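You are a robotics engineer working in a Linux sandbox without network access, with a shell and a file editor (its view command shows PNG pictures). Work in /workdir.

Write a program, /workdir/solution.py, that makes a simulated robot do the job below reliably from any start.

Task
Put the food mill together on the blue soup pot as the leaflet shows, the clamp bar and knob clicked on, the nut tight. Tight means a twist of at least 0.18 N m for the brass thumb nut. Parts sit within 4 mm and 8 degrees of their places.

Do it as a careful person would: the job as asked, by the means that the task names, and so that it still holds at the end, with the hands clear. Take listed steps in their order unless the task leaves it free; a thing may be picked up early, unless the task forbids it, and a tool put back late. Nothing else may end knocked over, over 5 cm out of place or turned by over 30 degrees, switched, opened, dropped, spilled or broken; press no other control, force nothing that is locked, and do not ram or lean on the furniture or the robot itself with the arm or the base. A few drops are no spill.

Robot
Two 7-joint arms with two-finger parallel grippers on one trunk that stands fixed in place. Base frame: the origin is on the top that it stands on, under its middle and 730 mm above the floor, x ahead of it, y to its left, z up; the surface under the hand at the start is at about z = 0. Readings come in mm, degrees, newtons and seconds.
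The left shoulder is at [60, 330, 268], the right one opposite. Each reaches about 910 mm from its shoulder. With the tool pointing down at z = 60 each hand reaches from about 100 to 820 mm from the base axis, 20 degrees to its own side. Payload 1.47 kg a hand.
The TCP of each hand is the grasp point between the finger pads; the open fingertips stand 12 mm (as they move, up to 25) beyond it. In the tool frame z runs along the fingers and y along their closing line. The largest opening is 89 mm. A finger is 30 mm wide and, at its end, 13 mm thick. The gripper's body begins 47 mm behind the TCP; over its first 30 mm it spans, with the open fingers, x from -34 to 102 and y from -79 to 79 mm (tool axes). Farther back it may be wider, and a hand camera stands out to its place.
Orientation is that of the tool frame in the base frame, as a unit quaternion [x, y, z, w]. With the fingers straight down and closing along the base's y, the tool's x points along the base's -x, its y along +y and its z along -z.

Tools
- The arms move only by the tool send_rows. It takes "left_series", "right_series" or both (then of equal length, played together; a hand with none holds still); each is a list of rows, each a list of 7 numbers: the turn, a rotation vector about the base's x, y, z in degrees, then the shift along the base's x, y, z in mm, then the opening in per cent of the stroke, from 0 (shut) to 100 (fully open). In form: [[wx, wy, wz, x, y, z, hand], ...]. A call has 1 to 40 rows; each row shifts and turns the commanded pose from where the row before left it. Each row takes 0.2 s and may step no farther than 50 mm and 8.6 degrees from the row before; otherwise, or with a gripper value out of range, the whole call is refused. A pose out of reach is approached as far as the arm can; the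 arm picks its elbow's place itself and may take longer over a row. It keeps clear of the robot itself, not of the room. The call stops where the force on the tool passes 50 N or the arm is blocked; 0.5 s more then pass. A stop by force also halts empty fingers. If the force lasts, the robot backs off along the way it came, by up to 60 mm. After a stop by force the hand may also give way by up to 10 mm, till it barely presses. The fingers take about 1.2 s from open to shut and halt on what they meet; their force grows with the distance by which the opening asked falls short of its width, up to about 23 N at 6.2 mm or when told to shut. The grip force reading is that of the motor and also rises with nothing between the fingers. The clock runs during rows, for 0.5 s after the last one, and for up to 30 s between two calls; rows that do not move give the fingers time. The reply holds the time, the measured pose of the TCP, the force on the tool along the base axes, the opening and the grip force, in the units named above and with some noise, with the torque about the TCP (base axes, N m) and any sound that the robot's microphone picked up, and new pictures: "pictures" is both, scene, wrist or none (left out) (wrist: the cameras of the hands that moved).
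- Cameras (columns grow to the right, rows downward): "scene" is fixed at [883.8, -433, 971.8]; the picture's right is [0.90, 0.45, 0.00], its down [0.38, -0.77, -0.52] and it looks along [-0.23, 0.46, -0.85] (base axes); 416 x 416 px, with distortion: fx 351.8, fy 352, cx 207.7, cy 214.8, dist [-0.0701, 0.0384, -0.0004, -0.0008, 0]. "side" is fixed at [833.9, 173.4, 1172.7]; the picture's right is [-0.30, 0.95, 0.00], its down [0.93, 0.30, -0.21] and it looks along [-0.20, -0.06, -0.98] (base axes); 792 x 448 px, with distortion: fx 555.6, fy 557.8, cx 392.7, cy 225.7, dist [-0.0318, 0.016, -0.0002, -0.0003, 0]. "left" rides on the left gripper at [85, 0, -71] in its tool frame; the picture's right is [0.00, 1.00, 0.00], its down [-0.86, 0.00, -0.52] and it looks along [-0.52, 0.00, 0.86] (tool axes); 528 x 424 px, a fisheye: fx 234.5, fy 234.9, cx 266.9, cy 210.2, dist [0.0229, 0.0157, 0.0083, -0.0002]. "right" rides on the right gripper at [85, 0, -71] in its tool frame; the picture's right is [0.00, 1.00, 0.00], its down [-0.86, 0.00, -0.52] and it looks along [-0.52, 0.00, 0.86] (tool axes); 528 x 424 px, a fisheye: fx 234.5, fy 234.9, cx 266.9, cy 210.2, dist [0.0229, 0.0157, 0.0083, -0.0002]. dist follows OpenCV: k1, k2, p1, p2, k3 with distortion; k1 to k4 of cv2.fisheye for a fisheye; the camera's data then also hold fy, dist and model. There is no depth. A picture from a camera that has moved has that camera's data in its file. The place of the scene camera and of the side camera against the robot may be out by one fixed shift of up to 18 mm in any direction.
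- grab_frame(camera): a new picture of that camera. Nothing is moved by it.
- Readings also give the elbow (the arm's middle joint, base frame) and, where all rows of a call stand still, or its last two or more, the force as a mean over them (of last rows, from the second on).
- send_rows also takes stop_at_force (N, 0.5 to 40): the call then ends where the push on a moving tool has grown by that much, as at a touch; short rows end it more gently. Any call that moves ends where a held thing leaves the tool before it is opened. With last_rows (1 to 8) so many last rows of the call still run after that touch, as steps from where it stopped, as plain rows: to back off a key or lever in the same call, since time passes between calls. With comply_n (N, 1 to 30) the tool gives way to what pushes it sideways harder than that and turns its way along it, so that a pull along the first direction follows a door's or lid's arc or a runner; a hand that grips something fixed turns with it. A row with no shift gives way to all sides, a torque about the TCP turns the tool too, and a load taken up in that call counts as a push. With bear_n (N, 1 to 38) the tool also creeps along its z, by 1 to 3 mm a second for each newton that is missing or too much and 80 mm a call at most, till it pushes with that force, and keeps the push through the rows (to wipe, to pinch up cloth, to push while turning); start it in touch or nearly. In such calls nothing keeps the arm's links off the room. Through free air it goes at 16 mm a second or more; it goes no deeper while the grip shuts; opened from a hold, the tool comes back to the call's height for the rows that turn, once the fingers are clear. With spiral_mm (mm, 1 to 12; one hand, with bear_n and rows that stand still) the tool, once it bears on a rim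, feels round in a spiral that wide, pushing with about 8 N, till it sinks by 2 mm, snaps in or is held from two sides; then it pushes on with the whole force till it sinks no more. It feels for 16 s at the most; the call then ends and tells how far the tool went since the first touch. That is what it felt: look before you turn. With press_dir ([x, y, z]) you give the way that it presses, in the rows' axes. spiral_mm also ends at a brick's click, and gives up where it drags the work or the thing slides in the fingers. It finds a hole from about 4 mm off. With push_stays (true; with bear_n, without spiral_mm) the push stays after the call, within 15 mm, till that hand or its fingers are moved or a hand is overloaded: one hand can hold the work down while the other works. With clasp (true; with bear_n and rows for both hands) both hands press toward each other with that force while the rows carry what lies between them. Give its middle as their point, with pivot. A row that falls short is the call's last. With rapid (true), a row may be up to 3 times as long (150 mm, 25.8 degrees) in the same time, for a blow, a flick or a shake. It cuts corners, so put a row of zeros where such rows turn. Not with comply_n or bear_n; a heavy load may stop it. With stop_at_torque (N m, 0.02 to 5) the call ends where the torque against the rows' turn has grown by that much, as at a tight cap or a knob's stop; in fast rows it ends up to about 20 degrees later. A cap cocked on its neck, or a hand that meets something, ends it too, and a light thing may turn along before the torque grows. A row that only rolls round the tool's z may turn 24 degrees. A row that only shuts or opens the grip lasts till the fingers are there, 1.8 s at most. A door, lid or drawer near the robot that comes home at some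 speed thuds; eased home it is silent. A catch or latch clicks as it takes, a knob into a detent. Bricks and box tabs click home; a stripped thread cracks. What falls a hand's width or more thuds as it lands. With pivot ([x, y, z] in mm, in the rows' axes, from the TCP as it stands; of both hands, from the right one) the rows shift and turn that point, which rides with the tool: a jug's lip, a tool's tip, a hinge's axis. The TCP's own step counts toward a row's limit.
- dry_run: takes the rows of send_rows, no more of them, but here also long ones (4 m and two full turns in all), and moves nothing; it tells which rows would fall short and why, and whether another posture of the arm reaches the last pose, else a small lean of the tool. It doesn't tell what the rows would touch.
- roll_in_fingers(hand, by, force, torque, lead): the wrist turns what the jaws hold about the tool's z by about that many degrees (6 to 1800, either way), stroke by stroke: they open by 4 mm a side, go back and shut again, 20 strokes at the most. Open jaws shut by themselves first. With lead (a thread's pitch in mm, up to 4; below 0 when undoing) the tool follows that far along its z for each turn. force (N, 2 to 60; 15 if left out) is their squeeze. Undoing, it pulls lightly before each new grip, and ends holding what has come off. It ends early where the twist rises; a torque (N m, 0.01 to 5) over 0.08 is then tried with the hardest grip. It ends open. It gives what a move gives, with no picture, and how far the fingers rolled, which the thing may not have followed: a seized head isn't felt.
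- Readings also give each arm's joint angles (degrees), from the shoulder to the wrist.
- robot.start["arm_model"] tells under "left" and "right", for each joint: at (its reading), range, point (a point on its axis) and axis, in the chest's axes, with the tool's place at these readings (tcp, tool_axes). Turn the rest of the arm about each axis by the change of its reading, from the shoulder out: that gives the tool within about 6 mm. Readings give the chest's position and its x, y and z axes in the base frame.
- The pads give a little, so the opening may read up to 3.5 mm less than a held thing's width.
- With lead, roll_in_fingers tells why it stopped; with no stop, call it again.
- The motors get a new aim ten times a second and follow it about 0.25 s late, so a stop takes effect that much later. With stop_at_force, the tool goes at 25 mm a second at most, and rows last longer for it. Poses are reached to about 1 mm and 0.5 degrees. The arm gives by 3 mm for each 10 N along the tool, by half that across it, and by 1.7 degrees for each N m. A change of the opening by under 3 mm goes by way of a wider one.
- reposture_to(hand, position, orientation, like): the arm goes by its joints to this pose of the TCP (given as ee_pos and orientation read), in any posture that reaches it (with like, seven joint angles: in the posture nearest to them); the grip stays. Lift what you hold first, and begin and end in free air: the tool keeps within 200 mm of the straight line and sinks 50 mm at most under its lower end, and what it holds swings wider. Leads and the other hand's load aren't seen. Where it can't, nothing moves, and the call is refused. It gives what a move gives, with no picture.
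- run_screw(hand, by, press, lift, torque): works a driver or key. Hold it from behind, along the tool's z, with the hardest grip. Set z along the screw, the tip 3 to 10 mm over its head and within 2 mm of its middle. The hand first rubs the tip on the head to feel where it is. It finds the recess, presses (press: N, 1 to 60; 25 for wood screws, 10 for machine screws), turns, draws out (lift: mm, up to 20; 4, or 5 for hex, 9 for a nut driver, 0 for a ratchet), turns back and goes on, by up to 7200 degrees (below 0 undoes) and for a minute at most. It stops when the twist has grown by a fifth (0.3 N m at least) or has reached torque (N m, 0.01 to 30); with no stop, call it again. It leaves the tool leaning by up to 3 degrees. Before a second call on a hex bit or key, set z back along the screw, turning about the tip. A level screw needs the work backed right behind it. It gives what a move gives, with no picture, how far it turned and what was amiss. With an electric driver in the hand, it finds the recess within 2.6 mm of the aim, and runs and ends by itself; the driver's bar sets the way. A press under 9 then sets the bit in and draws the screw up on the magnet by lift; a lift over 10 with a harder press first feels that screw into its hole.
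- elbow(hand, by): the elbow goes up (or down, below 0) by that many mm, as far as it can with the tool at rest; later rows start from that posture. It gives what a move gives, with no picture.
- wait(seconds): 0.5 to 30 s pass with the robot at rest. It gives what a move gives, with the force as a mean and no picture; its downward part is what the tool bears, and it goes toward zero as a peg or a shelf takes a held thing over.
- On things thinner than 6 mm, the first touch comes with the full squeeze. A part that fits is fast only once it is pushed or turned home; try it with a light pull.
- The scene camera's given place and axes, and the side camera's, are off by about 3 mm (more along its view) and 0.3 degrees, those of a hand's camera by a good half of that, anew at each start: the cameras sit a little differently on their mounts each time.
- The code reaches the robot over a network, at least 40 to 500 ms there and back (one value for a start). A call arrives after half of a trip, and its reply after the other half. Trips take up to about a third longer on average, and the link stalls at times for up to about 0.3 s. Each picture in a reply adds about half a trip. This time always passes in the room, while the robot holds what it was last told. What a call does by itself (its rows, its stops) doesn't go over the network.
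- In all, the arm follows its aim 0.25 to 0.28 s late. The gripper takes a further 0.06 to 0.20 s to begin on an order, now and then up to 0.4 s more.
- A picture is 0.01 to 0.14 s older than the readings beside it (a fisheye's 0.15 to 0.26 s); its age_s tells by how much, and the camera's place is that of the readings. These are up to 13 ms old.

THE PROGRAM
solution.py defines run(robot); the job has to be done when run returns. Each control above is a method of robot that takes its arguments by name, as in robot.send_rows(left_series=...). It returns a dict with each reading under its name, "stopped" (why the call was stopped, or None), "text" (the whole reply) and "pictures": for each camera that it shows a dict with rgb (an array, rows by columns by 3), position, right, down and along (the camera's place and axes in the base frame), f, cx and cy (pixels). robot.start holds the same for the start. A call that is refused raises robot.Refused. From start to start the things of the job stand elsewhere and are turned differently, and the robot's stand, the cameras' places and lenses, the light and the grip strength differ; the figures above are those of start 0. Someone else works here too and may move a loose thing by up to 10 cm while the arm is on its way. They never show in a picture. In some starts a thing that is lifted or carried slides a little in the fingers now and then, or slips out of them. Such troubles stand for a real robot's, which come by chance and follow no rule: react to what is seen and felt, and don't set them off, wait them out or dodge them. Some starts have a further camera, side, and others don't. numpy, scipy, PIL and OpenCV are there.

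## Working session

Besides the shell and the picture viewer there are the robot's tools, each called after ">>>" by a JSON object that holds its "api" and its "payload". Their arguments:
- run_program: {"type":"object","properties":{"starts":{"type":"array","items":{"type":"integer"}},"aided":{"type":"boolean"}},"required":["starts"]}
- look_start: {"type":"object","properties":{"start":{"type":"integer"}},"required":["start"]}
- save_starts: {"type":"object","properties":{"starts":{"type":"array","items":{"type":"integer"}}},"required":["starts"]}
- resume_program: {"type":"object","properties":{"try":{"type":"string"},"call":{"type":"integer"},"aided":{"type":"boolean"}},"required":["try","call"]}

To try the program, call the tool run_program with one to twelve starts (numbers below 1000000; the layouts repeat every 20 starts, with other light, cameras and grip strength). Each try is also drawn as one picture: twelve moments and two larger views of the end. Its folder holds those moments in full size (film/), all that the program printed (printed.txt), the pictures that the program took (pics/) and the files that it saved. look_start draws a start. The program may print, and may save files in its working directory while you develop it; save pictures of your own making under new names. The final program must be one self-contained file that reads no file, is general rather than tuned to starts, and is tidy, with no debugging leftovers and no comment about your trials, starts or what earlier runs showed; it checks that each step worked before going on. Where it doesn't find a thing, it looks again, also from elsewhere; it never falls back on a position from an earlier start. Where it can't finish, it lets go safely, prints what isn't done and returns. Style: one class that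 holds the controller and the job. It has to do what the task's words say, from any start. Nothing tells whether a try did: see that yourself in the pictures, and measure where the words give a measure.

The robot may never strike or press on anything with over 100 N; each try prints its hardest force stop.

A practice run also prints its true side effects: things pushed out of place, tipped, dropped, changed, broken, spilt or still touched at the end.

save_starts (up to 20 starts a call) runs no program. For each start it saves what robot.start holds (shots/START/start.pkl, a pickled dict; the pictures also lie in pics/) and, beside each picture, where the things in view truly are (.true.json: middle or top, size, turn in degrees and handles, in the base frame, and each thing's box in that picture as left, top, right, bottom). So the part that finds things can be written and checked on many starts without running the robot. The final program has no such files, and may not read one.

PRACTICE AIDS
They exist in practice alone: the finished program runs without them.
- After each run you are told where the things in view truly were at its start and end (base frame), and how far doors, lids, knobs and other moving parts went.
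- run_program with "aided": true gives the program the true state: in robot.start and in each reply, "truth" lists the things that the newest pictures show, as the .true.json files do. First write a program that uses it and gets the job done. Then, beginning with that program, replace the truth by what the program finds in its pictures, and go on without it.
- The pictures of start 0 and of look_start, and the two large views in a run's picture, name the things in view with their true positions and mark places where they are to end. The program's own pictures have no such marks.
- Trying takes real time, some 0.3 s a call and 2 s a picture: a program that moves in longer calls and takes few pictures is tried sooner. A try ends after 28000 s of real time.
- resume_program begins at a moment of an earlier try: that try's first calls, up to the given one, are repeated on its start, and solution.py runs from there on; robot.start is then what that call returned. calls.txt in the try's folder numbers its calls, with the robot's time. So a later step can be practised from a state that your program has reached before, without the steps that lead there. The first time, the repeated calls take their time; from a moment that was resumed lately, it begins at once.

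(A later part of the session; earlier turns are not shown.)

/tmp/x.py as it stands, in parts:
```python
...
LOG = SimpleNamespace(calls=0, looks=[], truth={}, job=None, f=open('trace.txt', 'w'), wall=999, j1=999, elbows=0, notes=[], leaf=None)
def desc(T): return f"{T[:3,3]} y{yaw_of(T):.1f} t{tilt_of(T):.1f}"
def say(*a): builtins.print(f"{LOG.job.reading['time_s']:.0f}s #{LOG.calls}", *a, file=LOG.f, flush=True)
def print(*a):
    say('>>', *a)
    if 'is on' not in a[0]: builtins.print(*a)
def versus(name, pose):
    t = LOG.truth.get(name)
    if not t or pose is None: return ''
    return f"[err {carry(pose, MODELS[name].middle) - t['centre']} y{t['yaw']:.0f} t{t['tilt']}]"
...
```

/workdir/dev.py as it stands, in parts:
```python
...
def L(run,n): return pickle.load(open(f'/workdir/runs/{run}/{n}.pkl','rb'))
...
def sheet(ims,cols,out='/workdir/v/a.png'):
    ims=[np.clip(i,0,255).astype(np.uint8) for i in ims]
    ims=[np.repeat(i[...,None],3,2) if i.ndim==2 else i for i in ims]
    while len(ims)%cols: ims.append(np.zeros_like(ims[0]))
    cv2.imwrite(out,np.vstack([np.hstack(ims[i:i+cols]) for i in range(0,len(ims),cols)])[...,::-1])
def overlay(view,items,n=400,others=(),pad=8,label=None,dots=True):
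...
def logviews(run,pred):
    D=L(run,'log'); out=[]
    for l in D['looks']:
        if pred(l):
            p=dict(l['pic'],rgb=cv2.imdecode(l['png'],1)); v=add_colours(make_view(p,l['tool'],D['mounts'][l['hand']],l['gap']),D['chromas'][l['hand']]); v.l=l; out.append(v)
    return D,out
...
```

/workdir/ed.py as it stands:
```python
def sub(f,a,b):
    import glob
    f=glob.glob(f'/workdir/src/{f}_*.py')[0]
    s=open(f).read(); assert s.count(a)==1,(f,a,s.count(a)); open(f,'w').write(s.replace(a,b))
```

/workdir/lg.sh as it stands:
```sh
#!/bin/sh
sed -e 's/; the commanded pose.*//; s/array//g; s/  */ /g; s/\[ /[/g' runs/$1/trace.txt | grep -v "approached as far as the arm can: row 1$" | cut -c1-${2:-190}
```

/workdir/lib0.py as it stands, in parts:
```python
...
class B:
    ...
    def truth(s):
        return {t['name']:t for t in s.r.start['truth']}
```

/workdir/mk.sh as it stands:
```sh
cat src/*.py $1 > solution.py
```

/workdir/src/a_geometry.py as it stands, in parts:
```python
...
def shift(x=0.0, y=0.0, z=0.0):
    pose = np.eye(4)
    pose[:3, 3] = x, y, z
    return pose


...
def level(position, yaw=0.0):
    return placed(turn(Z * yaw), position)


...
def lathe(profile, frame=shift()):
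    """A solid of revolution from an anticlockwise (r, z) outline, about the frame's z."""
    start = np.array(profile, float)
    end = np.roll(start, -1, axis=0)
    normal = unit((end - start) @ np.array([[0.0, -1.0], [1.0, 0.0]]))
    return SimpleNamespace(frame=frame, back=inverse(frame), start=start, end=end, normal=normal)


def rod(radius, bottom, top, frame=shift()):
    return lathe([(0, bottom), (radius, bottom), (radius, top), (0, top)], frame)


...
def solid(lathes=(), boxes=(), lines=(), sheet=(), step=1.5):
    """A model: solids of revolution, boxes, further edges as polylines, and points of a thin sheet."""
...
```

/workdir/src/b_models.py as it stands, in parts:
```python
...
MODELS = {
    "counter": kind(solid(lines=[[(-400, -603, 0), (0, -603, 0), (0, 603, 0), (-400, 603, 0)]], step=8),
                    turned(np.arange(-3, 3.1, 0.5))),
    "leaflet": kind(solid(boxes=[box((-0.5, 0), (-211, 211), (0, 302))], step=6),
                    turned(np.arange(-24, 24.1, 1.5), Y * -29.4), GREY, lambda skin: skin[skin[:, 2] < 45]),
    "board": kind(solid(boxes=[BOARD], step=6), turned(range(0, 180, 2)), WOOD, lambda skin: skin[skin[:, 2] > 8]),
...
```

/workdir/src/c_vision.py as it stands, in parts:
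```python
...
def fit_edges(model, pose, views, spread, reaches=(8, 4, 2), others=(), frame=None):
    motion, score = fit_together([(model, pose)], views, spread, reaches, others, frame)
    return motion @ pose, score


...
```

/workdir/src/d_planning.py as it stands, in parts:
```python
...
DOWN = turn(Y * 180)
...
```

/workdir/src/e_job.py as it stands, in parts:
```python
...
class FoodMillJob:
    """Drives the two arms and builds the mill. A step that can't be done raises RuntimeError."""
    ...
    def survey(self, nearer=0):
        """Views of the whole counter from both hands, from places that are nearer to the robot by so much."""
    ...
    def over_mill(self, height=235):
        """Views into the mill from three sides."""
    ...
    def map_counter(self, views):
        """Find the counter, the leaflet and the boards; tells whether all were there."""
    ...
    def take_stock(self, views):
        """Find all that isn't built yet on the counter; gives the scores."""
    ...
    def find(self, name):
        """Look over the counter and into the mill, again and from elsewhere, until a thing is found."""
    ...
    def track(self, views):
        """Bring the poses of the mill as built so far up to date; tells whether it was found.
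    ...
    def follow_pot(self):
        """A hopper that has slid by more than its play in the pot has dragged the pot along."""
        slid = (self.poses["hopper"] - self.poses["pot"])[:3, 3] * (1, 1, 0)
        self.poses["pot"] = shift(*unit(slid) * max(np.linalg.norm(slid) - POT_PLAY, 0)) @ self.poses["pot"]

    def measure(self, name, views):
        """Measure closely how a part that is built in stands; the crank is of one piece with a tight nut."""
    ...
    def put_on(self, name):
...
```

```bash
cd /workdir; for d in runs/02[2-9]* runs/03*; do [ -f $d/trace.txt ] && { echo -n "$(basename $d) "; ./lg.sh $(basename $d) 200 | grep INSPECT | sed 's/.*INSPECT//' | tr '\n' '|'; echo; }; done; cat src/c_vision.py
```

```text
022_start19  [1.6 2. -0. ] 6.1 true [2. 2.] nut [2. 3.] [-168.0, 96.0, 98.0]| [-1.1 0.2 -0. ] -1.8 true [-1. 1.] nut [-2. 0.] [-167.0, 105.0, 107.0]|
022_start2  [2.1 -0.5 -0. ] 6.5 true [3. -1.] nut [2. 0.] [-167.0, 92.0, 99.0]| [1.4 -0.7 -0. ] -1.5 true [2. -1.] nut [1. -1.] [-167.0, 101.0, 108.0]|
022_start6  [1.7 3.2 -0. ] 5.0 true [3. 4.] nut [2. 4.] [-154.0, 107.0, 114.0]| [-0.8 0.7 -0. ] 1.7 true [0. 1.] nut [-1. 0.] [-153.0, 111.0, 118.0]|
022_start7  [-2.1 -1.9 -0. ] 7.4 true [-3. -2.] nut [-2. -2.] [26.0, -72.0, -69.0]| [-0.2 -0. -0. ] 0.9 true [0. 0.] nut [1. 0.] [26.0, -65.0, -62.0]|
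023_start11  [-3.6 -1.6 -0. ] 5.2 true [-4. -2.] nut [-3. -2.] [-17.0, -117.0, -109.0]| [0.1 -0.1 -0. ] 0.5 true [0. 0.] nut [0. 0.] [-16.0, -111.0, -104.0]|
023_start12  [-2.8 0.6 -0. ] 6.4 true [-4. 1.] nut [-4. 1.] [-18.0, -115.0, -112.0]| [-1. -0.2 -0. ] 4.8 true [-2. 0.] nut [-1. 0.] [-18.0, -113.0, -110.0]|
023_start13  [-1.7 -2.8 -0. ] 3.9 true [-2. -3.] nut [-2. -3.] [15.0, -79.0, -76.0]| [0.2 -0.5 -0. ] 0.9 true [0. 0.] nut [1. 0.] [15.0, -75.0, -73.0]|
023_start14  [-2.2 -2.8 -0. ] 4.3 true [-2. -3.] nut [-2. -4.] [16.0, -79.0, -75.0]| [-0.9 0.9 -0. ] 0.7 true [-1. 0.] nut [0. 0.] [17.0, -74.0, -70.0]|
023_start15  [1.4 -1.2 -0. ] 5.3 true [3. -1.] nut [3. -1.] [151.0, 55.0, 58.0]| [-0.2 0.2 -0. ] -3.1 true [1. 0.] nut [0. 0.] [151.0, 64.0, 66.0]| [-0. 0.2 -0. ] -3.3 true [1. 0.] nut [1. 0.] [151.0, 64.0, 67.0]| [0.3 -0.9 -0. ] -3.1 true [1. -1.] nut [1. -1.] [151.0, 64.0, 66.0]| [0. -0.5 -0. ] -3.3 true [1. 0.] nut [0. 0.] [151.0, 64.0, 66.0]|
023_start16 
023_start17  [2.4 -1.5 -0. ] 7.6 true [4. -1.] nut [3. 0.] [161.0, 59.0, 66.0]| [-1.3 -0.4 -0. ] 0.9 true [0. 0.] nut [0. 0.] [162.0, 66.0, 74.0]|
024_start12  [-2.7 -0.3 -0. ] 9.3 true [-4. 0.] nut [-4. 0.] [-17.0, -116.0, -114.0]| [0.7 1. -0. ] 0.2 true [0. 1.] nut [1. 1.] [-16.0, -107.0, -105.0]|
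024_start16  [-3.6 -2.1 -0. ] 8.4 true [-3. -2.] nut [-3. -1.] [-2.0, -103.0, -100.0]| [-0.9 -0.4 -0. ] 2.5 true [0. 0.] nut [1. 0.] [-2.0, -95.0, -93.0]|
024_start17  [2.6 -1.3 -0. ] 12.1 true [4. -1.] nut [3. 0.] [162.0, 56.0, 63.0]| [-0.6 1.7 -0. ] 4.3 true [1. 2.] nut [2. 1.] [162.0, 64.0, 71.0]| [-0.1 0.5 -0. ] -4.0 true [1. 1.] nut [0. 1.] [162.0, 73.0, 80.0]| [-0.5 0.3 -0. ] 2.0 true [1. 1.] nut [0. 1.] [162.0, 67.0, 74.0]|
024_start6  [0.9 3.1 -0. ] 7.4 true [2. 4.] nut [1. 3.] [-152.0, 110.0, 111.0]| [-0.1 -0.5 -0. ] 1.1 true [0. -1.] nut [-1. -1.] [-151.0, 117.0, 118.0]|
025_start13 
025_start17 
026_start13 
027_start14 
028_start15 
029_start17 
030_start14  [-4.1 -0.1 -0. ] -2.0 true [-4. -1.] nut [-3. -1.] [13.0, -78.0, -72.0]| [-1.2 -0.3 -0. ] -1.7 true [0. -2.] nut [1. -1.] [13.0, -79.0, -73.0]|
030_start6  [2.3 1.4 -0. ] 3.2 true [4. 2.] nut [4. 1.] [-154.0, 111.0, 115.0]| [0. -0.4 -0. ] -0.4 true [1. 0.] nut [0. 0.] [-154.0, 115.0, 119.0]|
031_start20  [-3.6 0. -0. ] 3.8 true [-3. 0.] nut [-3. 0.] [-4.0, -101.0, -96.0]| [-0.4 -0. -0. ] -0.5 true [0. 0.] nut [1. 0.] [-4.0, -96.0, -91.0]|
031_start21  [1. 0.2 -0. ] 6.1 true [3. 0.] nut [3. -1.] [-165.0, 96.0, 102.0]| [1. 0.3 -0. ] -1.2 true [3. 0.] nut [1. 0.] [-165.0, 104.0, 110.0]|
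031_start23  [1.8 0.4 -0. ] 11.2 true [3. 1.] nut [4. 1.] [-165.0, 92.0, 96.0]| [0.2 -0. -0. ] -0.3 true [1. 1.] nut [1. 1.] [-164.0, 104.0, 108.0]|
031_start24  [-2.4 -1. -0. ] 12.5 true [-3. -1.] nut [-3. 0.] [14.0, -90.0, -85.0]| [-0.8 -0.8 -0. ] -2.1 true [-1. 0.] nut [0. -1.] [15.0, -75.0, -70.0]|
031_start29  [-4. 0.3 -0. ] 10.3 true [-3. 1.] nut [-3. 1.] [-17.0, -119.0, -115.0]| [-0.4 0.2 -0. ] -0.1 true [1. 1.] nut [2. 1.] [-16.0, -108.0, -103.0]|
033_start27  [-4.3 0.1 -0. ] 3.6 true [-3. 0.] nut [-2. 0.] [29.0, -67.0, -61.0]| [0.4 -1.2 -0. ] -0.1 true [2. -2.] nut [3. -2.] [29.0, -64.0, -58.0]|
033_start44  [-1.9 -1.7 -0. ] 8.0 true [-1. -2.] nut [0. -2.] [-166.0, 93.0, 99.0]| [-0.1 0.4 -0. ] -1.0 true [1. 0.] nut [1. 0.] [-166.0, 102.0, 108.0]|


# --------------------------------------------------------------------------------------- vision

CHANNELS = np.array([[1 / 3, 1 / 3, 1 / 3], [1.2, -1.2, 0], [0.8, 0.8, -1.6]], np.float32)
SPAN = 280


def slopes_of(rgb):
    """The gradients of brightness and colour along columns and rows, as shares of the brightness."""
    smooth = cv2.GaussianBlur(rgb, (0, 0), 0.6) @ CHANNELS.T
    scale = 1 / (cv2.GaussianBlur(smooth[..., 0], (0, 0), 2.0) + 40)[..., None]
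    return [cv2.Scharr(smooth, cv2.CV_32F, *order) * scale / 32 for order in ((1, 0), (0, 1))]


def chroma_of(rgb):
    logs = np.log(cv2.GaussianBlur(rgb, (0, 0), 0.8) + 6)
    return logs[..., :2] - logs[..., 1:]


def make_view(picture, tool, mount, gap=None):
    """A hand camera's picture with its pose, its gradients, and the posed solids that cover part of it."""
    rgb, camera = picture["rgb"].astype(np.float32), tool @ mount
    covers = [] if gap is None else [(solid(boxes=finger_boxes(gap, 1), step=50), tool)]
    return SimpleNamespace(rgb=rgb, slopes=slopes_of(rgb), tool=tool, camera=camera, eye=camera[:3, 3], covers=covers,
                           k=picture["dist"], focal=np.array([picture["f"], picture["fy"]]),
                           centre=np.array([picture["cx"], picture["cy"]]) - 0.5, overhead=None)


def find_mount(pictures):
    """How a hand's camera sits on its tool, from pictures of the open fingers."""
    views = [make_view(picture, shift(), MOUNT) for picture in pictures]
    offset, _ = fit_edges(finger_outline(), shift(), views, (3, 3, 3, 0.1, 0.1, 0.15), (10, 4, 2, 2))
    return inverse(offset) @ MOUNT


def counter_chroma(views):
    """The counter's colour as the camera of these views renders it."""
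    grid = np.stack(np.meshgrid(np.arange(280, 660, 8.0), np.arange(-450, 450, 8.0), 0), axis=-1).reshape(-1, 3)
    seen = np.vstack([sample(chroma_of(view.rgb), project(view, grid))[in_sight(view, grid)] for view in views])
    chroma = np.median(seen[seen.sum(axis=1) < np.percentile(seen.sum(axis=1), 20) + 0.2], axis=0)
    for _ in range(8):
        chroma = np.average(seen, axis=0, weights=np.exp(-((seen - chroma) ** 2).sum(axis=1) / 0.04 ** 2) + 1e-12)
    return chroma


def add_colours(view, counter):
    """Give a view its maps of red, brass, grey, wood and fine texture."""
    warm, yellow = np.moveaxis(chroma_of(view.rgb) - counter.astype(np.float32), -1, 0)
    red = np.clip((warm - 0.45) / 0.3, 0, 1)
    brass = np.clip((yellow - 1.2 * warm - 0.2) / 0.25, 0, 1)
    grey = np.clip((-yellow - 0.015) / 0.05, 0, 1) * (1 - red)
    wood = np.clip((warm + yellow - 0.15) / 0.15, 0, 1) * (1 - red) * (1 - brass)
    gx, gy = (slope[..., 0] for slope in view.slopes)
    xx, xy, yy = (cv2.GaussianBlur(product, (0, 0), 2.5) for product in (gx * gx, gx * gy, gy * gy))
    weaker = np.sqrt(np.maximum(xx + yy - np.hypot(xx - yy, 2 * xy), 0) / 2)
    busy = np.clip((weaker - 0.01) / 0.025, 0, 1) * (1 - red) * (1 - brass) * (1 - wood)
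    view.colours = np.dstack([red, brass, grey, wood, busy])
    return view


def project(view, points):
    """The pixels of points in a fisheye view."""
    p = (points - view.eye) @ view.camera[:3, :3]
    radius = np.hypot(p[..., 0], p[..., 1]) + 1e-9
    angle = np.arctan2(radius, p[..., 2])
    square, k = angle * angle, view.k
    bent = angle * (1 + square * (k[0] + square * (k[1] + square * (k[2] + square * k[3]))))
    return p[..., :2] * (bent / radius)[..., None] * view.focal + view.centre


def sample(image, pixels):
    """The image's values at an array of pixels with two or three dimensions."""
    flat = pixels.reshape(len(pixels), -1, 2).astype(np.float32)
    values = cv2.remap(image, flat, None, cv2.INTER_LINEAR)
    return values.reshape(pixels.shape[:-1] + image.shape[2:])


def in_sight(view, points, others=()):
    """Which of the points lie in the picture, hidden by neither the view's covers nor the others."""
    pixels = project(view, points)
    seen = (np.linalg.norm(pixels - view.centre, axis=1) < 258) & (pixels[:, 1] > 4) & (pixels[:, 1] < 335)
    rays = unit(points - view.eye)
    for model, pose in [*view.covers, *others]:
        towards = carry(pose, model.middle) - view.eye
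        near = seen & (towards @ towards - (rays @ towards) ** 2 < model.radius ** 2 + 4)
        if near.any():
            back = inverse(pose)
            seen[near] = ~hidden(model, carry(back, points[near]), carry(back, view.eye))
    return seen


def edge_evidence(model, pose, view, reach, others, pivot):
    """For each visible edge point: how it moves with a shift and a turn, and the edges found across it."""
    points, tangents = visible_edges(model, carry(inverse(pose), view.eye))
    points, tangents = carry(pose, points), tangents @ pose[:3, :3].T
    seen = in_sight(view, points, others)
    if not seen.any():
        return None
    points, tangents = points[seen], tangents[seen]
    offsets = np.arange(-2 * reach - 1, 2 * reach + 1.5) / 2
    pixels = project(view, points)
    by_axis = (project(view, points[:, None] + 0.1 * np.eye(3)) - pixels[:, None]) * 10
    along = np.einsum("na,nap->np", tangents, by_axis)
    share = np.minimum(np.linalg.norm(along, axis=1) * model.step / 2, 1)
    across = unit(along) @ np.array([[0.0, 1.0], [-1.0, 0.0]])
    motion = np.einsum("nap,np->na", by_axis, across)
    jacobian = np.c_[motion, np.cross(points - pivot, motion) * np.pi / 180]
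    probes = pixels[:, None] + offsets[:, None] * across[:, None]
    gx, gy = (sample(slope, probes) for slope in view.slopes)
    square = ((gx * across[:, :1, None] + gy * across[:, 1:, None]) ** 2).sum(axis=2)
    strength = np.sqrt(square) * (square / ((gx * gx + gy * gy).sum(axis=2) + 1e-12)) ** 2
    left, here, right = np.sqrt(square[:, :-2]), np.sqrt(square[:, 1:-1]), np.sqrt(square[:, 2:])
    peak = (here > left) & (here >= right)
    places = offsets[1:-1] + peak * 0.25 * (right - left) / np.maximum(2 * here - left - right, 1e-9)
    strength = strength[:, 1:-1] ** 1.5
    return jacobian, places, peak * strength / (strength + 0.025 ** 1.5), share


def fit_together(things, views, spread, reaches=(8, 4, 2), others=(), frame=None):
    """Move posed models as one body onto the views' edges.

    spread: how far they may be off along and about the frame's axes (the base's, at the first thing's middle).
    Gives the motion and the share of their edges that the pictures bear out.
    """
    frame = shift(*carry(things[0][1], things[0][0].middle)) if frame is None else frame
    axes = np.kron(np.eye(2), frame[:3, :3])
    prior = axes @ np.diag(1 / np.square(spread)) @ axes.T
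    motion, total, score = np.eye(4), np.zeros(6), 0.0
    for reach in reaches:
        pivot = carry(motion, frame[:3, 3])
        moved = [(model, motion @ pose) for model, pose in things]
        found = [edge_evidence(*thing, view, reach, [*others, *moved[:i], *moved[i + 1:]], pivot)
                 for i, thing in enumerate(moved) for view in views]
        if not any(found):
            return motion, 0.0
        jacobian, places, strength, share = (np.concatenate(item) for item in zip(*filter(None, found)))
        change = np.zeros(6)
        for width in np.geomspace(reach / 2, max(reach / 5, 0.6), 8):
            belief = strength * np.exp(-0.5 * ((places - (jacobian @ change)[:, None]) / width) ** 2)
            mass = belief.sum(axis=1) + 1e-9
            weighted = jacobian.T * (share * mass / (mass + 0.25)) / (6 * width ** 2 + 2)
            change = np.linalg.solve(weighted @ jacobian + prior,
                                     weighted @ ((belief * places).sum(axis=1) / mass) - prior @ total)
        near = strength * np.exp(-0.5 * ((places - (jacobian @ change)[:, None]) / 0.8) ** 2)
        score = float(near.max(axis=1) @ share / (share.sum() + 5))
        motion = shift(*(pivot + change[:3])) @ turn(change[3:]) @ shift(*-pivot) @ motion
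        total += change
    return motion, score


def fit_edges(model, pose, views, spread, reaches=(8, 4, 2), others=(), frame=None):
    motion, score = fit_together([(model, pose)], views, spread, reaches, others, frame)
    return motion @ pose, score


def thinned(points, most):
    return points[np.linspace(0, len(points) - 1, min(most, len(points))).astype(int)]


def colour_share(model, pose, views, others=()):
    """How much of the model's patch shows its colour."""
    if model.colour is None:
        return 1.0
    patch = carry(pose, thinned(model.patch, 200))
    values = np.concatenate([sample(view.colours, project(view, patch))[in_sight(view, patch, others), model.colour - RED]
                             for view in views])
    return float(values.sum() / (len(values) + 10))


def overhead(view):
    """A view's edges in six directions and its colours, as a camera that looks straight down would see them."""
    if view.overhead is None:
        offsets = np.arange(-SPAN, SPAN + 1) / view.focal[0]
        rays = np.stack(np.meshgrid(offsets, offsets, -1.0, indexing="ij"), axis=-1)[:, :, 0]
        pixels = project(view, view.eye + rays)
        gy, gx = slopes_of(sample(view.rgb, pixels))
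        xx, xy, yy = ((a * b).sum(axis=2) for a, b in ((gx, gx), (gx, gy), (gy, gy)))
        edges = []
        for angle in np.radians(range(0, 180, 30)):
            square = np.maximum(xx * math.sin(angle) ** 2 - xy * math.sin(2 * angle) + yy * math.cos(angle) ** 2, 0)
            strength = square * (square / (xx + yy + 1e-12)) ** 6
            edges.append(strength / (strength + 0.02 ** 2))
        maps = np.dstack([*edges, sample(view.colours, pixels)])
        view.overhead = (maps * 255).astype(np.uint8), rays[::5, ::5]
    return view.overhead


def layer_maker(views, xs, ys, floor, others, free):
    """Gives a function from a height to the views' mean overhead maps on the free part of a level grid that high."""
    mask = free(np.stack(np.meshgrid(xs, ys, 0, indexing="ij"), axis=-1).reshape(-1, 3)).reshape(len(xs), len(ys))
    sources = []
    for view in views:
        maps, rays = overhead(view)
        drop = view.eye[2] - floor
        seen = in_sight(view, view.eye + rays.reshape(-1, 3) * drop, others).reshape(rays.shape[:2])
        weight = cv2.resize((seen / (rays * rays).sum(axis=2) ** 2).astype(np.float32), maps.shape[:2]) / drop
        size = int((xs[1] - xs[0]) * view.focal[0] / drop) + 1 | 1
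        edges = cv2.dilate(maps[..., :RED].copy(), np.ones((size, size), np.uint8))
        sources.append((view, weight, np.moveaxis(np.dstack([edges, maps[..., RED:]]), -1, 0)))

    @functools.cache
    def layer(z):
        total, mass = np.zeros((BUSY + 1, len(xs), len(ys)), np.float32), np.full((len(xs), len(ys)), 2e-4, np.float32)
        for view, weight, maps in sources:
            scale = view.focal[0] / max(view.eye[2] - z, 1)
            rows, columns = (np.rint((axis - at) * scale + SPAN).astype(int) for axis, at in zip((xs, ys), view.eye))
            i, j = (slice(*np.searchsorted(index, (0, 2 * SPAN))) for index in (rows, columns))
            part = weight[rows[i]][:, columns[j]]
            total[:, i, j] += maps[:, rows[i]][:, :, columns[j]] * part
            mass[i, j] += part
        return (total * mask / mass).astype(np.uint8)
    return layer


def marks(model, rest):
    """A model lying on z = 0 about the z axis: its pose, and its edges and colour as rows of x, y, z, channel."""
    skin = carry(rest, model.skin)
    pose = shift(*-carry(rest, model.middle)[:2], -skin[:, 2].min()) @ rest
    points, tangents = visible_edges(model, carry(inverse(pose), (1, 1, 400)))
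    tangents = tangents @ pose[:3, :3].T
    edges = np.c_[carry(pose, points), np.rint(np.arctan2(tangents[:, 1], tangents[:, 0]) * 6 / np.pi) % 6]
    groups = [thinned(edges[(np.abs(tangents[:, 2]) < 0.9) & (edges[:, 2] < 110)], 50)]
    if model.colour is not None:
        groups.append(np.insert(carry(pose, thinned(model.patch, 24)), 3, model.colour, axis=1))
    return pose, groups


def guesses(model, views, window, floor, others, count, free=lambda points: np.ones(len(points), bool)):
    """The poses, with their middles in a window ((x, x), (y, y)), that match the views best at a rough look."""
    cell, rim = max(3.0, model.step), int(model.radius / max(3.0, model.step)) + 2
    xs, ys = (np.arange(low - rim * cell, high + rim * cell, cell) for low, high in window)
    layer = layer_maker(views, xs, ys, floor, others, free)
    rows, columns, found = len(xs) - 2 * rim, len(ys) - 2 * rim, []
    for rest in model.rests:
        pose, groups = marks(model, rest)
        score = np.ones((rows, columns), np.float32)
        for group in groups:
            total = np.zeros((rows, columns), np.uint16)
            for i, j, z, channel in np.rint(group / (cell, cell, 4, 1)).astype(int) + (rim, rim, 0, 0):
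                total += layer(floor + 4 * z)[channel, i:i + rows, j:j + columns]
            score *= total / np.float32(255 * len(group)) + np.float32(0.1)
        for _ in range(3):
            i, j = np.unravel_index(score.argmax(), score.shape)
            found.append((score[i, j], shift(xs[i + rim], ys[j + rim], floor) @ pose))
            score[max(i - 8, 0):i + 9, max(j - 8, 0):j + 9] = 0
    chosen = []
    for _, pose in sorted(found, key=lambda item: -item[0]):
        close = [other for other in chosen if np.linalg.norm(carry(pose - other, model.middle)) < 40]
        if len(close) < count / 2 and len(chosen) < count and all(misfit(model, pose, other) > 1 for other in close):
            chosen.append(pose)
    return chosen


def misfit(model, a, b):
    """How far two poses of a model differ, in steps that an edge fit can bridge."""
    return max(np.linalg.norm(carry(a - b, model.middle)) / 8, askew(a, b) / 20)


def best_views(model, pose, views, others, count=3):
    """The views that show most of a model, and largest."""
    skin = carry(pose, thinned(model.skin, 60))
    worth = [in_sight(view, skin, others).mean() ** 2 / np.linalg.norm(skin[0] - view.eye) for view in views]
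    return [views[i] for i in np.argsort(worth)[::-1][:count] if worth[i] > 0.15 * max(worth)]


def refine(model, poses, views, spread, others=(), plausible=lambda pose: True):
    """Fit each of the poses; gives the best plausible one and its score."""
    best = None, 0.0
    for pose in poses:
        useful = best_views(model, pose, views, others, 3 if model.radius < 150 else 8)
        if useful:
            pose, score = fit_edges(model, pose, useful, spread, (6, 4, 2, 2), others)
            share = colour_share(model, pose, useful, others)
            score *= min(1, 0.15 + share * (2.5 if model.colour == GREY else 1.4))
            best = (pose, score) if score > best[1] and plausible(pose) else best
    return best
```

```bash
cd /workdir; cat > e21.py <<'EOF'
from ed import sub
sub('e','''    def over_mill(self, height=235):
        """Views into the mill from three sides."""
''','''    def over_mill(self, height=235, out=-25):
        """Views into the mill from three sides; from farther out they show the pot under it."""
''')
sub('e','''@ DOWN @ shift(-25)
''','''@ DOWN @ shift(out)
''')
sub('e','''                self.follow_pot()
                astray =''','''                self.follow_pot()
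                self.measure("pot", self.over_mill(height, 120))
                astray =''')
EOF
python e21.py; cat > exp14.py <<'EOF'


def build(self):
    views = self.survey(0); self.map_counter(views); self.take_stock(views); self.find("pot"); self.built.append("pot")
    say('POT0', versus('pot', self.poses['pot']))
    self.put_on("hopper"); self.built.append("hopper")
    self.track(self.over_mill(255)); say('HOP', desc(self.poses['hopper']), LOG.truth['hopper']['centre'], LOG.truth['pot']['centre'])
    self.poses['pot'] = shift(2, -2) @ self.poses['pot']
    self.measure("pot", self.over_mill(255, 120))
FoodMillJob.build = build
EOF
cat debug.py exp14.py > /tmp/x.py; sh mk.sh /tmp/x.py
```

```text
(no output)
```

>>> {"api": "run_program", "payload": {"starts": [5,8,10,18,0,7], "aided": true}}

```text
start 5: the program ran to its end; ended at 196 s after 87 calls; force stops 0; side effects: none; picture: runs/034_start5/film.png
truly, at the start (base frame, mm): enamel soup pot middle [441.0, 10.0, 45.0], turned 6.0 degrees; mill hopper middle [471.0, -402.0, 44.0], turned 21.0 degrees; sieve disc middle [443.0, 222.0, 22.0], turned 92.0 degrees; mill paddle middle [515.0, 397.0, 65.0], turned -59.0 degrees; coil spring middle [618.0, -207.0, 24.0], turned -149.0 degrees; crank arm middle [458.0, 124.0, 15.0], turned 180.0 degrees; clamp bar middle [685.0, 376.0, 16.0], turned -92.0 degrees; brass thumb nut middle [643.0, -33.0, 8.0], turned -127.0 degrees; crank knob middle [636.0, 58.0, 19.0], turned 110.0 degrees; beech board middle [526.0, -325.0, 5.0], turned 81.0 degrees; leaflet middle [211.0, 5.0, 133.0], turned 87.0 degrees; beech board middle [505.0, 300.0, 15.0], turned 92.0 degrees
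truly, at the end (base frame, mm): enamel soup pot middle [441.0, 10.0, 45.0], turned 6.0 degrees; mill hopper middle [405.0, 31.0, 105.0], turned 150.0 degrees; sieve disc middle [443.0, 222.0, 22.0], turned 92.0 degrees; mill paddle middle [515.0, 397.0, 65.0], turned -59.0 degrees; coil spring middle [618.0, -207.0, 24.0], turned -149.0 degrees; crank arm middle [458.0, 124.0, 15.0], turned 180.0 degrees; clamp bar middle [685.0, 376.0, 16.0], turned -92.0 degrees; brass thumb nut middle [643.0, -33.0, 8.0], turned -127.0 degrees; crank knob middle [636.0, 58.0, 19.0], turned 110.0 degrees; beech board middle [526.0, -325.0, 5.0], turned 81.0 degrees; beech board middle [505.0, 300.0, 15.0], turned 92.0 degrees
The food mill is put together.

start 8: the program ran to its end; ended at 301 s after 115 calls; force stops 0; side effects: none; picture: runs/034_start8/film.png
truly, at the start (base frame, mm): enamel soup pot middle [456.0, 93.0, 45.0], turned -172.0 degrees; mill hopper middle [473.0, -284.0, 44.0], turned -89.0 degrees; sieve disc middle [439.0, 267.0, 22.0], turned 8.0 degrees; mill paddle middle [536.0, 484.0, 65.0], turned 82.0 degrees; coil spring middle [695.0, -179.0, 15.0], turned -27.0 degrees; crank arm middle [688.0, 383.0, 15.0], turned 89.0 degrees; clamp bar middle [700.0, 167.0, 16.0], turned 101.0 degrees; brass thumb nut middle [599.0, -360.0, 17.0], turned -142.0 degrees; crank knob middle [629.0, 55.0, 19.0], turned -110.0 degrees; leaflet middle [245.0, 148.0, 133.0], turned 89.0 degrees; beech board middle [520.0, 340.0, 15.0], turned 90.0 degrees; beech board middle [517.0, -273.0, 5.0], turned 91.0 degrees
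truly, at the end (base frame, mm): enamel soup pot middle [456.0, 96.0, 45.0], turned -172.0 degrees; mill hopper middle [495.0, 106.0, 105.0], turned 16.0 degrees; sieve disc middle [439.0, 267.0, 22.0], turned 8.0 degrees; mill paddle middle [536.0, 484.0, 65.0], turned 82.0 degrees; coil spring middle [695.0, -179.0, 15.0], turned -27.0 degrees; crank arm middle [688.0, 383.0, 15.0], turned 89.0 degrees; clamp bar middle [700.0, 167.0, 16.0], turned 101.0 degrees; brass thumb nut middle [599.0, -360.0, 17.0], turned -142.0 degrees; crank knob middle [629.0, 55.0, 19.0], turned -110.0 degrees; beech board middle [518.0, -273.0, 5.0], turned 91.0 degrees; beech board middle [520.0, 340.0, 15.0], turned 90.0 degrees
The hopper slipped out of the fingers.
The food mill is put together.

start 10: the program ran to its end; ended at 187 s after 78 calls; force stops 0; side effects: none; picture: runs/034_start10/film.png
truly, at the start (base frame, mm): enamel soup pot middle [627.0, -37.0, 45.0], turned 145.0 degrees; mill hopper middle [495.0, -409.0, 44.0], turned -93.0 degrees; sieve disc middle [445.0, 107.0, 22.0], turned -173.0 degrees; mill paddle middle [415.0, 370.0, 65.0], turned 62.0 degrees; coil spring middle [458.0, -171.0, 15.0], turned -25.0 degrees; crank arm middle [679.0, 203.0, 24.0], turned -138.0 degrees; clamp bar middle [575.0, 372.0, 20.0], turned -62.0 degrees; brass thumb nut middle [429.0, -105.0, 8.0], turned 73.0 degrees; crank knob middle [512.0, -187.0, 28.0], turned 140.0 degrees; leaflet middle [237.0, -150.0, 133.0], turned 85.0 degrees; beech board middle [539.0, -326.0, 5.0], turned 99.0 degrees; beech board middle [537.0, 241.0, 15.0], turned 91.0 degrees
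truly, at the end (base frame, mm): enamel soup pot middle [627.0, -37.0, 45.0], turned 145.0 degrees; mill hopper middle [587.0, -37.0, 105.0], turned 180.0 degrees; sieve disc middle [445.0, 107.0, 22.0], turned -173.0 degrees; mill paddle middle [415.0, 370.0, 65.0], turned 62.0 degrees; coil spring middle [458.0, -171.0, 15.0], turned -25.0 degrees; crank arm middle [679.0, 203.0, 24.0], turned -138.0 degrees; clamp bar middle [575.0, 372.0, 20.0], turned -62.0 degrees; brass thumb nut middle [429.0, -105.0, 8.0], turned 73.0 degrees; crank knob middle [512.0, -187.0, 28.0], turned 140.0 degrees; beech board middle [539.0, -326.0, 5.0], turned 99.0 degrees; beech board middle [537.0, 241.0, 15.0], turned 91.0 degrees; leaflet middle [237.0, -150.0, 133.0], turned 85.0 degrees
The food mill is put together.

start 18: the program ran to its end; ended at 179 s after 79 calls; force stops 0; side effects: none; picture: runs/034_start18/film.png
truly, at the start (base frame, mm): enamel soup pot middle [660.0, -37.0, 45.0], turned 162.0 degrees; mill hopper middle [432.0, -402.0, 44.0], turned 178.0 degrees; sieve disc middle [486.0, 70.0, 19.0], turned 87.0 degrees; mill paddle middle [417.0, 365.0, 65.0], turned 66.0 degrees; coil spring middle [682.0, -393.0, 10.0], turned -90.0 degrees; crank arm middle [696.0, 253.0, 21.0], turned 163.0 degrees; clamp bar middle [576.0, 261.0, 25.0], turned 96.0 degrees; brass thumb nut middle [605.0, -473.0, 17.0], turned -53.0 degrees; crank knob middle [505.0, -75.0, 19.0], turned -86.0 degrees; leaflet middle [212.0, 16.0, 133.0], turned 92.0 degrees; beech board middle [519.0, -350.0, 5.0], turned 86.0 degrees; beech board middle [532.0, 256.0, 15.0], turned 96.0 degrees
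truly, at the end (base frame, mm): enamel soup pot middle [660.0, -37.0, 45.0], turned 162.0 degrees; mill hopper middle [632.0, -66.0, 105.0], turned -133.0 degrees; sieve disc middle [486.0, 70.0, 19.0], turned 87.0 degrees; mill paddle middle [417.0, 365.0, 65.0], turned 66.0 degrees; coil spring middle [682.0, -393.0, 10.0], turned -90.0 degrees; crank arm middle [696.0, 253.0, 21.0], turned 163.0 degrees; clamp bar middle [576.0, 261.0, 25.0], turned 96.0 degrees; brass thumb nut middle [605.0, -473.0, 17.0], turned -53.0 degrees; crank knob middle [505.0, -75.0, 19.0], turned -86.0 degrees; beech board middle [519.0, -350.0, 5.0], turned 86.0 degrees; beech board middle [532.0, 256.0, 15.0], turned 96.0 degrees
The food mill is put together.

start 0: the program ran to its end; ended at 183 s after 79 calls; force stops 0; side effects: none; picture: runs/034_start0/film.png
truly, at the start (base frame, mm): enamel soup pot middle [458.0, 177.0, 45.0], turned -172.0 degrees; mill hopper middle [485.0, -150.0, 44.0], turned -90.0 degrees; sieve disc middle [481.0, 386.0, 22.0], turned 71.0 degrees; mill paddle middle [370.0, 564.0, 62.0], turned 105.0 degrees; coil spring middle [626.0, -343.0, 15.0], turned 176.0 degrees; crank arm middle [641.0, 536.0, 28.0], turned -97.0 degrees; clamp bar middle [633.0, 271.0, 20.0], turned 109.0 degrees; brass thumb nut middle [690.0, 133.0, 8.0], turned -134.0 degrees; crank knob middle [601.0, -241.0, 28.0], turned 142.0 degrees; beech board middle [530.0, -140.0, 5.0], turned 90.0 degrees; leaflet middle [221.0, 256.0, 133.0], turned 91.0 degrees; beech board middle [522.0, 462.0, 15.0], turned 86.0 degrees
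truly, at the end (base frame, mm): enamel soup pot middle [458.0, 177.0, 45.0], turned -172.0 degrees; mill hopper middle [497.0, 176.0, 105.0], turned -3.0 degrees; sieve disc middle [481.0, 386.0, 22.0], turned 71.0 degrees; mill paddle middle [370.0, 564.0, 62.0], turned 105.0 degrees; coil spring middle [626.0, -343.0, 15.0], turned 176.0 degrees; crank arm middle [641.0, 536.0, 28.0], turned -97.0 degrees; clamp bar middle [633.0, 271.0, 20.0], turned 109.0 degrees; brass thumb nut middle [690.0, 133.0, 8.0], turned -134.0 degrees; crank knob middle [601.0, -241.0, 28.0], turned 142.0 degrees; beech board middle [522.0, 462.0, 15.0], turned 86.0 degrees; beech board middle [530.0, -140.0, 5.0], turned 90.0 degrees
The food mill is put together.

start 7: the program ran to its end; ended at 180 s after 85 calls; force stops 0; side effects: none; picture: runs/034_start7/film.png
truly, at the start (base frame, mm): enamel soup pot middle [447.0, 128.0, 45.0], turned -82.0 degrees; mill hopper middle [473.0, -234.0, 44.0], turned 176.0 degrees; sieve disc middle [564.0, 421.0, 22.0], turned -85.0 degrees; mill paddle middle [415.0, 518.0, 65.0], turned -2.0 degrees; coil spring middle [499.0, -13.0, 15.0], turned 10.0 degrees; crank arm middle [706.0, 505.0, 21.0], turned 120.0 degrees; clamp bar middle [621.0, 106.0, 16.0], turned 119.0 degrees; brass thumb nut middle [660.0, -98.0, 17.0], turned -142.0 degrees; crank knob middle [365.0, -92.0, 19.0], turned -143.0 degrees; leaflet middle [205.0, 54.0, 133.0], turned 96.0 degrees; beech board middle [551.0, -200.0, 5.0], turned 88.0 degrees; beech board middle [549.0, 419.0, 15.0], turned 88.0 degrees
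truly, at the end (base frame, mm): enamel soup pot middle [447.0, 128.0, 45.0], turned -82.0 degrees; mill hopper middle [483.0, 146.0, 105.0], turned 30.0 degrees; sieve disc middle [564.0, 421.0, 22.0], turned -85.0 degrees; mill paddle middle [415.0, 518.0, 65.0], turned -2.0 degrees; coil spring middle [499.0, -13.0, 15.0], turned 10.0 degrees; crank arm middle [706.0, 505.0, 21.0], turned 120.0 degrees; clamp bar middle [621.0, 106.0, 16.0], turned 119.0 degrees; brass thumb nut middle [660.0, -98.0, 17.0], turned -142.0 degrees; crank knob middle [365.0, -92.0, 19.0], turned -143.0 degrees; beech board middle [551.0, -200.0, 5.0], turned 88.0 degrees; beech board middle [549.0, 419.0, 15.0], turned 88.0 degrees
The food mill is put together.
```

```bash
cd /workdir; for s in 5 8 10 18 0 7; do ./lg.sh 034_start$s 200 | grep -E "POT0|HOP|measure pot|!"; done; ./lg.sh 034_start8 200; cat > t53.py <<'EOF'
from dev import *
ims=[]
for s in (5,10,18,0):
    D=L(f'034_start{s}','log'); last=[l['call'] for l in D['looks']][-3:]
    D,V=logviews(f'034_start{s}',lambda l:l['call'] in last)
    P=D['poses']
    for v in V: ims.append(overlay(v,[(MODELS['pot'],P['pot'])],300,[(MODELS['hopper'],P['hopper'])]))
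sheet(ims,6)
EOF
python t53.py
```

```text
22s #15 POT0 [err [-0.8 0.1 -0.6] y6 t0]
158s #65 HOP [440. 10.8 70.8] y149.5 t0.5 [405.0, 31.0, 105.0] [441.0, 10.0, 45.0]
184s #80 measure pot False [0.24] [443.2 7.5 -0.2] y-0.0 t0.0 [err [2.3 -2.5 -0.8] y6 t0]
22s #13 POT0 [err [-0.2 0.5 -0.6] y-172 t0]
104s #30 ! stopped in row 8 (right hand): the held thing left the tool
260s #93 HOP [456.2 94.7 71.4] y15.7 t0.6 [495.0, 106.0, 105.0] [456.0, 96.0, 45.0]
288s #108 measure pot True [0.39] [456.5 95. 0.4] y-0.0 t0.1 [err [0.4 -1. -0.2] y-172 t0]
19s #12 POT0 [err [-0.5 -0. -0.6] y145 t0]
150s #59 HOP [626.9 -37. 71.3] y179.9 t0.2 [587.0, -37.0, 105.0] [627.0, -37.0, 45.0]
179s #74 measure pot True [0.37] [627.8 -37.6 -0.3] y-0.0 t0.1 [err [0.8 -0.7 -0.9] y145 t0]
18s #12 POT0 [err [-0.5 -0.1 -0.6] y162 t0]
146s #60 HOP [659.3 -36.6 71.3] y-133.0 t0.2 [632.0, -66.0, 105.0] [660.0, -37.0, 45.0]
172s #75 measure pot True [0.33] [660.6 -38.7 -0.2] y-0.0 t0.2 [err [0.5 -1.8 -0.8] y162 t0]
18s #12 POT0 [err [-0.5 0.2 -0.6] y-172 t0]
145s #57 HOP [456.5 178.1 71.1] y-2.7 t0.1 [497.0, 176.0, 105.0] [458.0, 177.0, 45.0]
171s #72 measure pot True [0.31] [458.3 176.6 -0.5] y-0.0 t0.0 [err [0.3 -0.4 -1.1] y-172 t0]
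18s #14 POT0 [err [-0.1 -0.2 -0.6] y-82 t0]
146s #63 HOP [447.6 125.9 70.2] y29.8 t0.6 [483.0, 146.0, 105.0] [447.0, 128.0, 45.0]
170s #78 measure pot True [0.31] [448.2 126.8 -0.3] y-0.0 t0.1 [err [1.1 -1.3 -0.9] y-82 t0]
9s #7 steer left 6 [76. -41. -44. 127. -27. 86. -138.] -> [26. -27. -10. 128. -4. 78. -161.]
22s #13 survey (0,)
22s #13 POT0 [err [-0.2 0.5 -0.6] y-172 t0]
66s #21 search hopper 0.46 [471.5 -243.7 9. ] y-89.0 t0.0 [err [-0.8 -0.4 0.4] y-89 t0]
66s #21 APPROACH hopper right final=True cost 18.0 w6 gap 22 grip [-79.3 14. 60.5] pitch 18 goalyaw 15 j [50 16 -22 116 -10 60 42]
97s #28 grip True moved(tool) [-0.9 -5.4 5.5] [4.2 -0.4 0.1] [0.21, 0.53, 0.18, 0.53] gap 4.0 [err [-0.3 -0.8 -0.7] y-89 t6]
97s #28 pick_up True gap 4.0
104s #30 ! stopped in row 8 (right hand): the held thing left the tool
105s #31 >> The hopper slipped out of the fingers.
108s #33 set down
117s #39 steer right 4 [46. -27. -28. 123. -15. 79. -57.] -> [13. -23. -2. 124. -3. 77. -69.]
132s #47 survey (0,)
132s #47 track True [0.77] [0.1 2.3 0.3] [err [-0.1 -0.2 -0.3] y-172 t0]
132s #47 search hopper 0.66 [472.9 -85.7 5.8] y-26.2 t5.3 [err [0.5 0.6 0.7] y-26 t5]
132s #47 search disc 0.83 [438.7 267.7 8.9] y90.1 t0.0 [err [-0.3 0.7 -0.3] y8 t0]
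132s #47 search paddle 0.68 [535.8 484.5 7.7] y82.1 t0.0 [err [-0.2 0.4 0. ] y82 t0]
132s #47 search bar 0.74 [700.2 167.7 -1.1] y100.8 t0.0 [err [0.2 0.7 -2. ] y101 t0]
132s #47 search knob 0.59 [631.8 55.6 -1.6] y0.0 t4.8 [err [1.2 0.4 -1.7] y-110 t0]
132s #47 search nut 0.48 [599.6 -361.2 6.2] y-0.0 t0.0 [err [0.7 -1.2 -3. ] y-142 t0]
132s #47 search crank 0.55 [688. 352.8 -1.5] y88.6 t0.0 [err [0.7 0.1 -1.6] y89 t0]
132s #47 search spring 0.52 [693.1 -178.5 -1. ] y-31.4 t0.0 [err [-1.9 0.5 -1. ] y-27 t0]
175s #55 search hopper 0.61 [472.4 -85.9 6. ] y-26.3 t5.2 [err [0. 0.4 0.7] y-26 t5]
175s #55 APPROACH hopper right final=True cost 17.4 w6 gap 22 grip [51.8 -61.7 60.5] pitch 18 goalyaw 15 j [19 7 -4 126 18 49 -11]
200s #62 grip True moved(tool) [1.2 4.6 2.4] [-3.4 0.6 -0.2] [0.46, 0.28, 0.46, 0.22] gap 5.1 [err [-0.2 -0. -0.7] y-26 t10]
200s #62 pick_up True gap 5.1
212s #67 grip True moved(tool) [0.1 0.2 -0.3] [-0.1 0. -0. ] [0.46, 0.44, 0.28, 0.32] gap 5.1 [err [-0.9 0.6 -1.1] y15 t0]
212s #67 track True [0.69] [-0.8 -0.4 -0.2] [err [-0.9 -0.6 -0.6] y-172 t0]
220s #71 guarded False left [1.1 0.1 2.9] F [-0.8, -0.3, -1.5] part [456.1 95.1 69.1] y15.4 t0.2
220s #71 lower True [456.1 95.1 69.1] y15.4 t0.2 aim [455.1 95.4 70.3] y15.0 t0.0
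229s #77 SITS hopper True [0.52, 0.52] [455.5 94.9 71. ] y15.7 t0.6 off [0.3 -0.5 0.7] [err [0.1 -0.1 1. ] y16 t0]
260s #93 track True [0.62] [0. 0. 0.] [err [-0.9 -0.6 -0.6] y-172 t0]
260s #93 HOP [456.2 94.7 71.4] y15.7 t0.6 [495.0, 106.0, 105.0] [456.0, 96.0, 45.0]
288s #108 measure pot True [0.39] [456.5 95. 0.4] y-0.0 t0.1 [err [0.4 -1. -0.2] y-172 t0]
288s #108 >> The food mill is put together.
297s #113 steer left 2 [24. -20. -28. 120. -10. 78. -36.] -> [8. -18. -15. 120. -5. 77. -40.]
300s #115 END ['pot', 'hopper'] cpu 224 elbow-wall 292 j1 -1.4 steps 12
```

View /workdir/v/a.png

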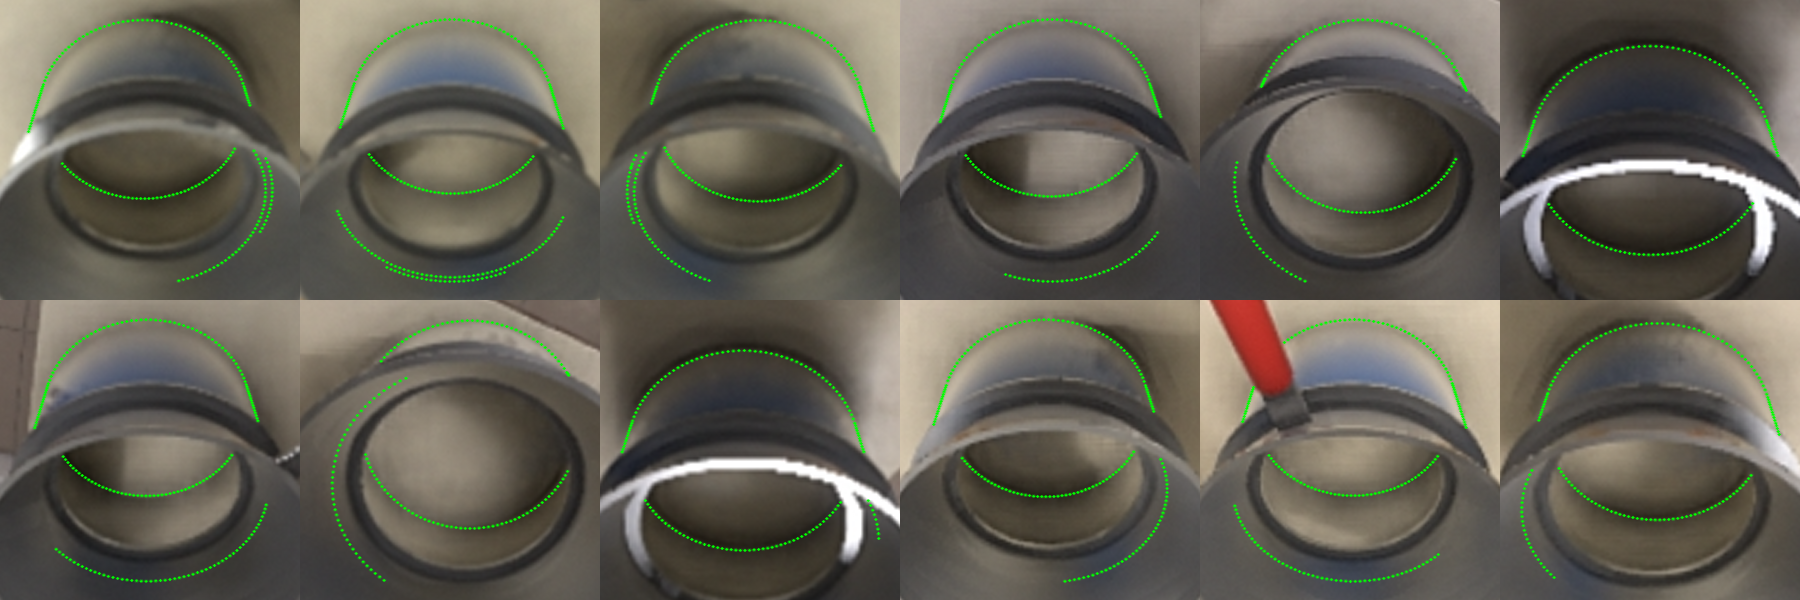

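```bash
cd /workdir; cat > t54.py <<'EOF'
from dev import *
WALL=solid([rod(70.2,0,88)],step=3); COVER=solid([lathe([(0,18),(78,18),(78,22),(70,22),(84.6,68.6),(0,70)])],step=50)
for s in (5,8,10,18,0,7):
    D=L(f'034_start{s}','log'); last=[l['call'] for l in D['looks']][-3:]
    D,V=logviews(f'034_start{s}',lambda l:l['call'] in last)
    P=D['poses']; t=np.array(V[-1].l['truth']['pot']['centre']); oth=[(COVER,P['hopper']),(MODELS['hopper'],P['hopper'])]
    out=[]
    for d in ((0,0),(2,-2),(-2,2),(2,2),(-2,-2)):
        T=level((t[0]+d[0],t[1]+d[1],0))
        for k in range(3): T,sc=fit_edges(WALL,T,V,(3,3,0.7,.01,.01,.01),(4,3,2),oth)
        out.append(f"{(T[:3,3]-t)[:2].round(1)} {sc:.2f}")
    print(s,*out)
EOF
python t54.py
```

```text
5 [ 0.5 -1.2] 0.32 [ 0.5 -1.3] 0.32 [-3.5  5.5] 0.33 [1.  3.5] 0.29 [-3.6 -2.8] 0.32
8 [-0.  -0.9] 0.40 [-0.  -0.9] 0.40 [-5.3  1.3] 0.39 [1.  3.6] 0.35 [-0.1 -1. ] 0.39
10 [-2.3 -2.1] 0.38 [-2.4 -2.2] 0.37 [-1.   5.2] 0.42 [-1.   5.2] 0.43 [-4.5 -1.1] 0.40
18 [-0.5 -2.7] 0.41 [-0.5 -2.7] 0.41 [-1.6  4.6] 0.41 [-1.6  4.6] 0.41 [-0.5 -2.7] 0.41
0 [-0.3 -0.2] 0.40 [-0.3 -0.2] 0.40 [-0.3 -0.2] 0.40 [-0.3  4.1] 0.37 [-0.3 -0.2] 0.40
7 [ 0.6 -1.1] 0.35 [ 0.6 -1.1] 0.35 [-4.1  3.5] 0.32 [0.7 3.5] 0.33 [-2.2 -3.5] 0.33
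```

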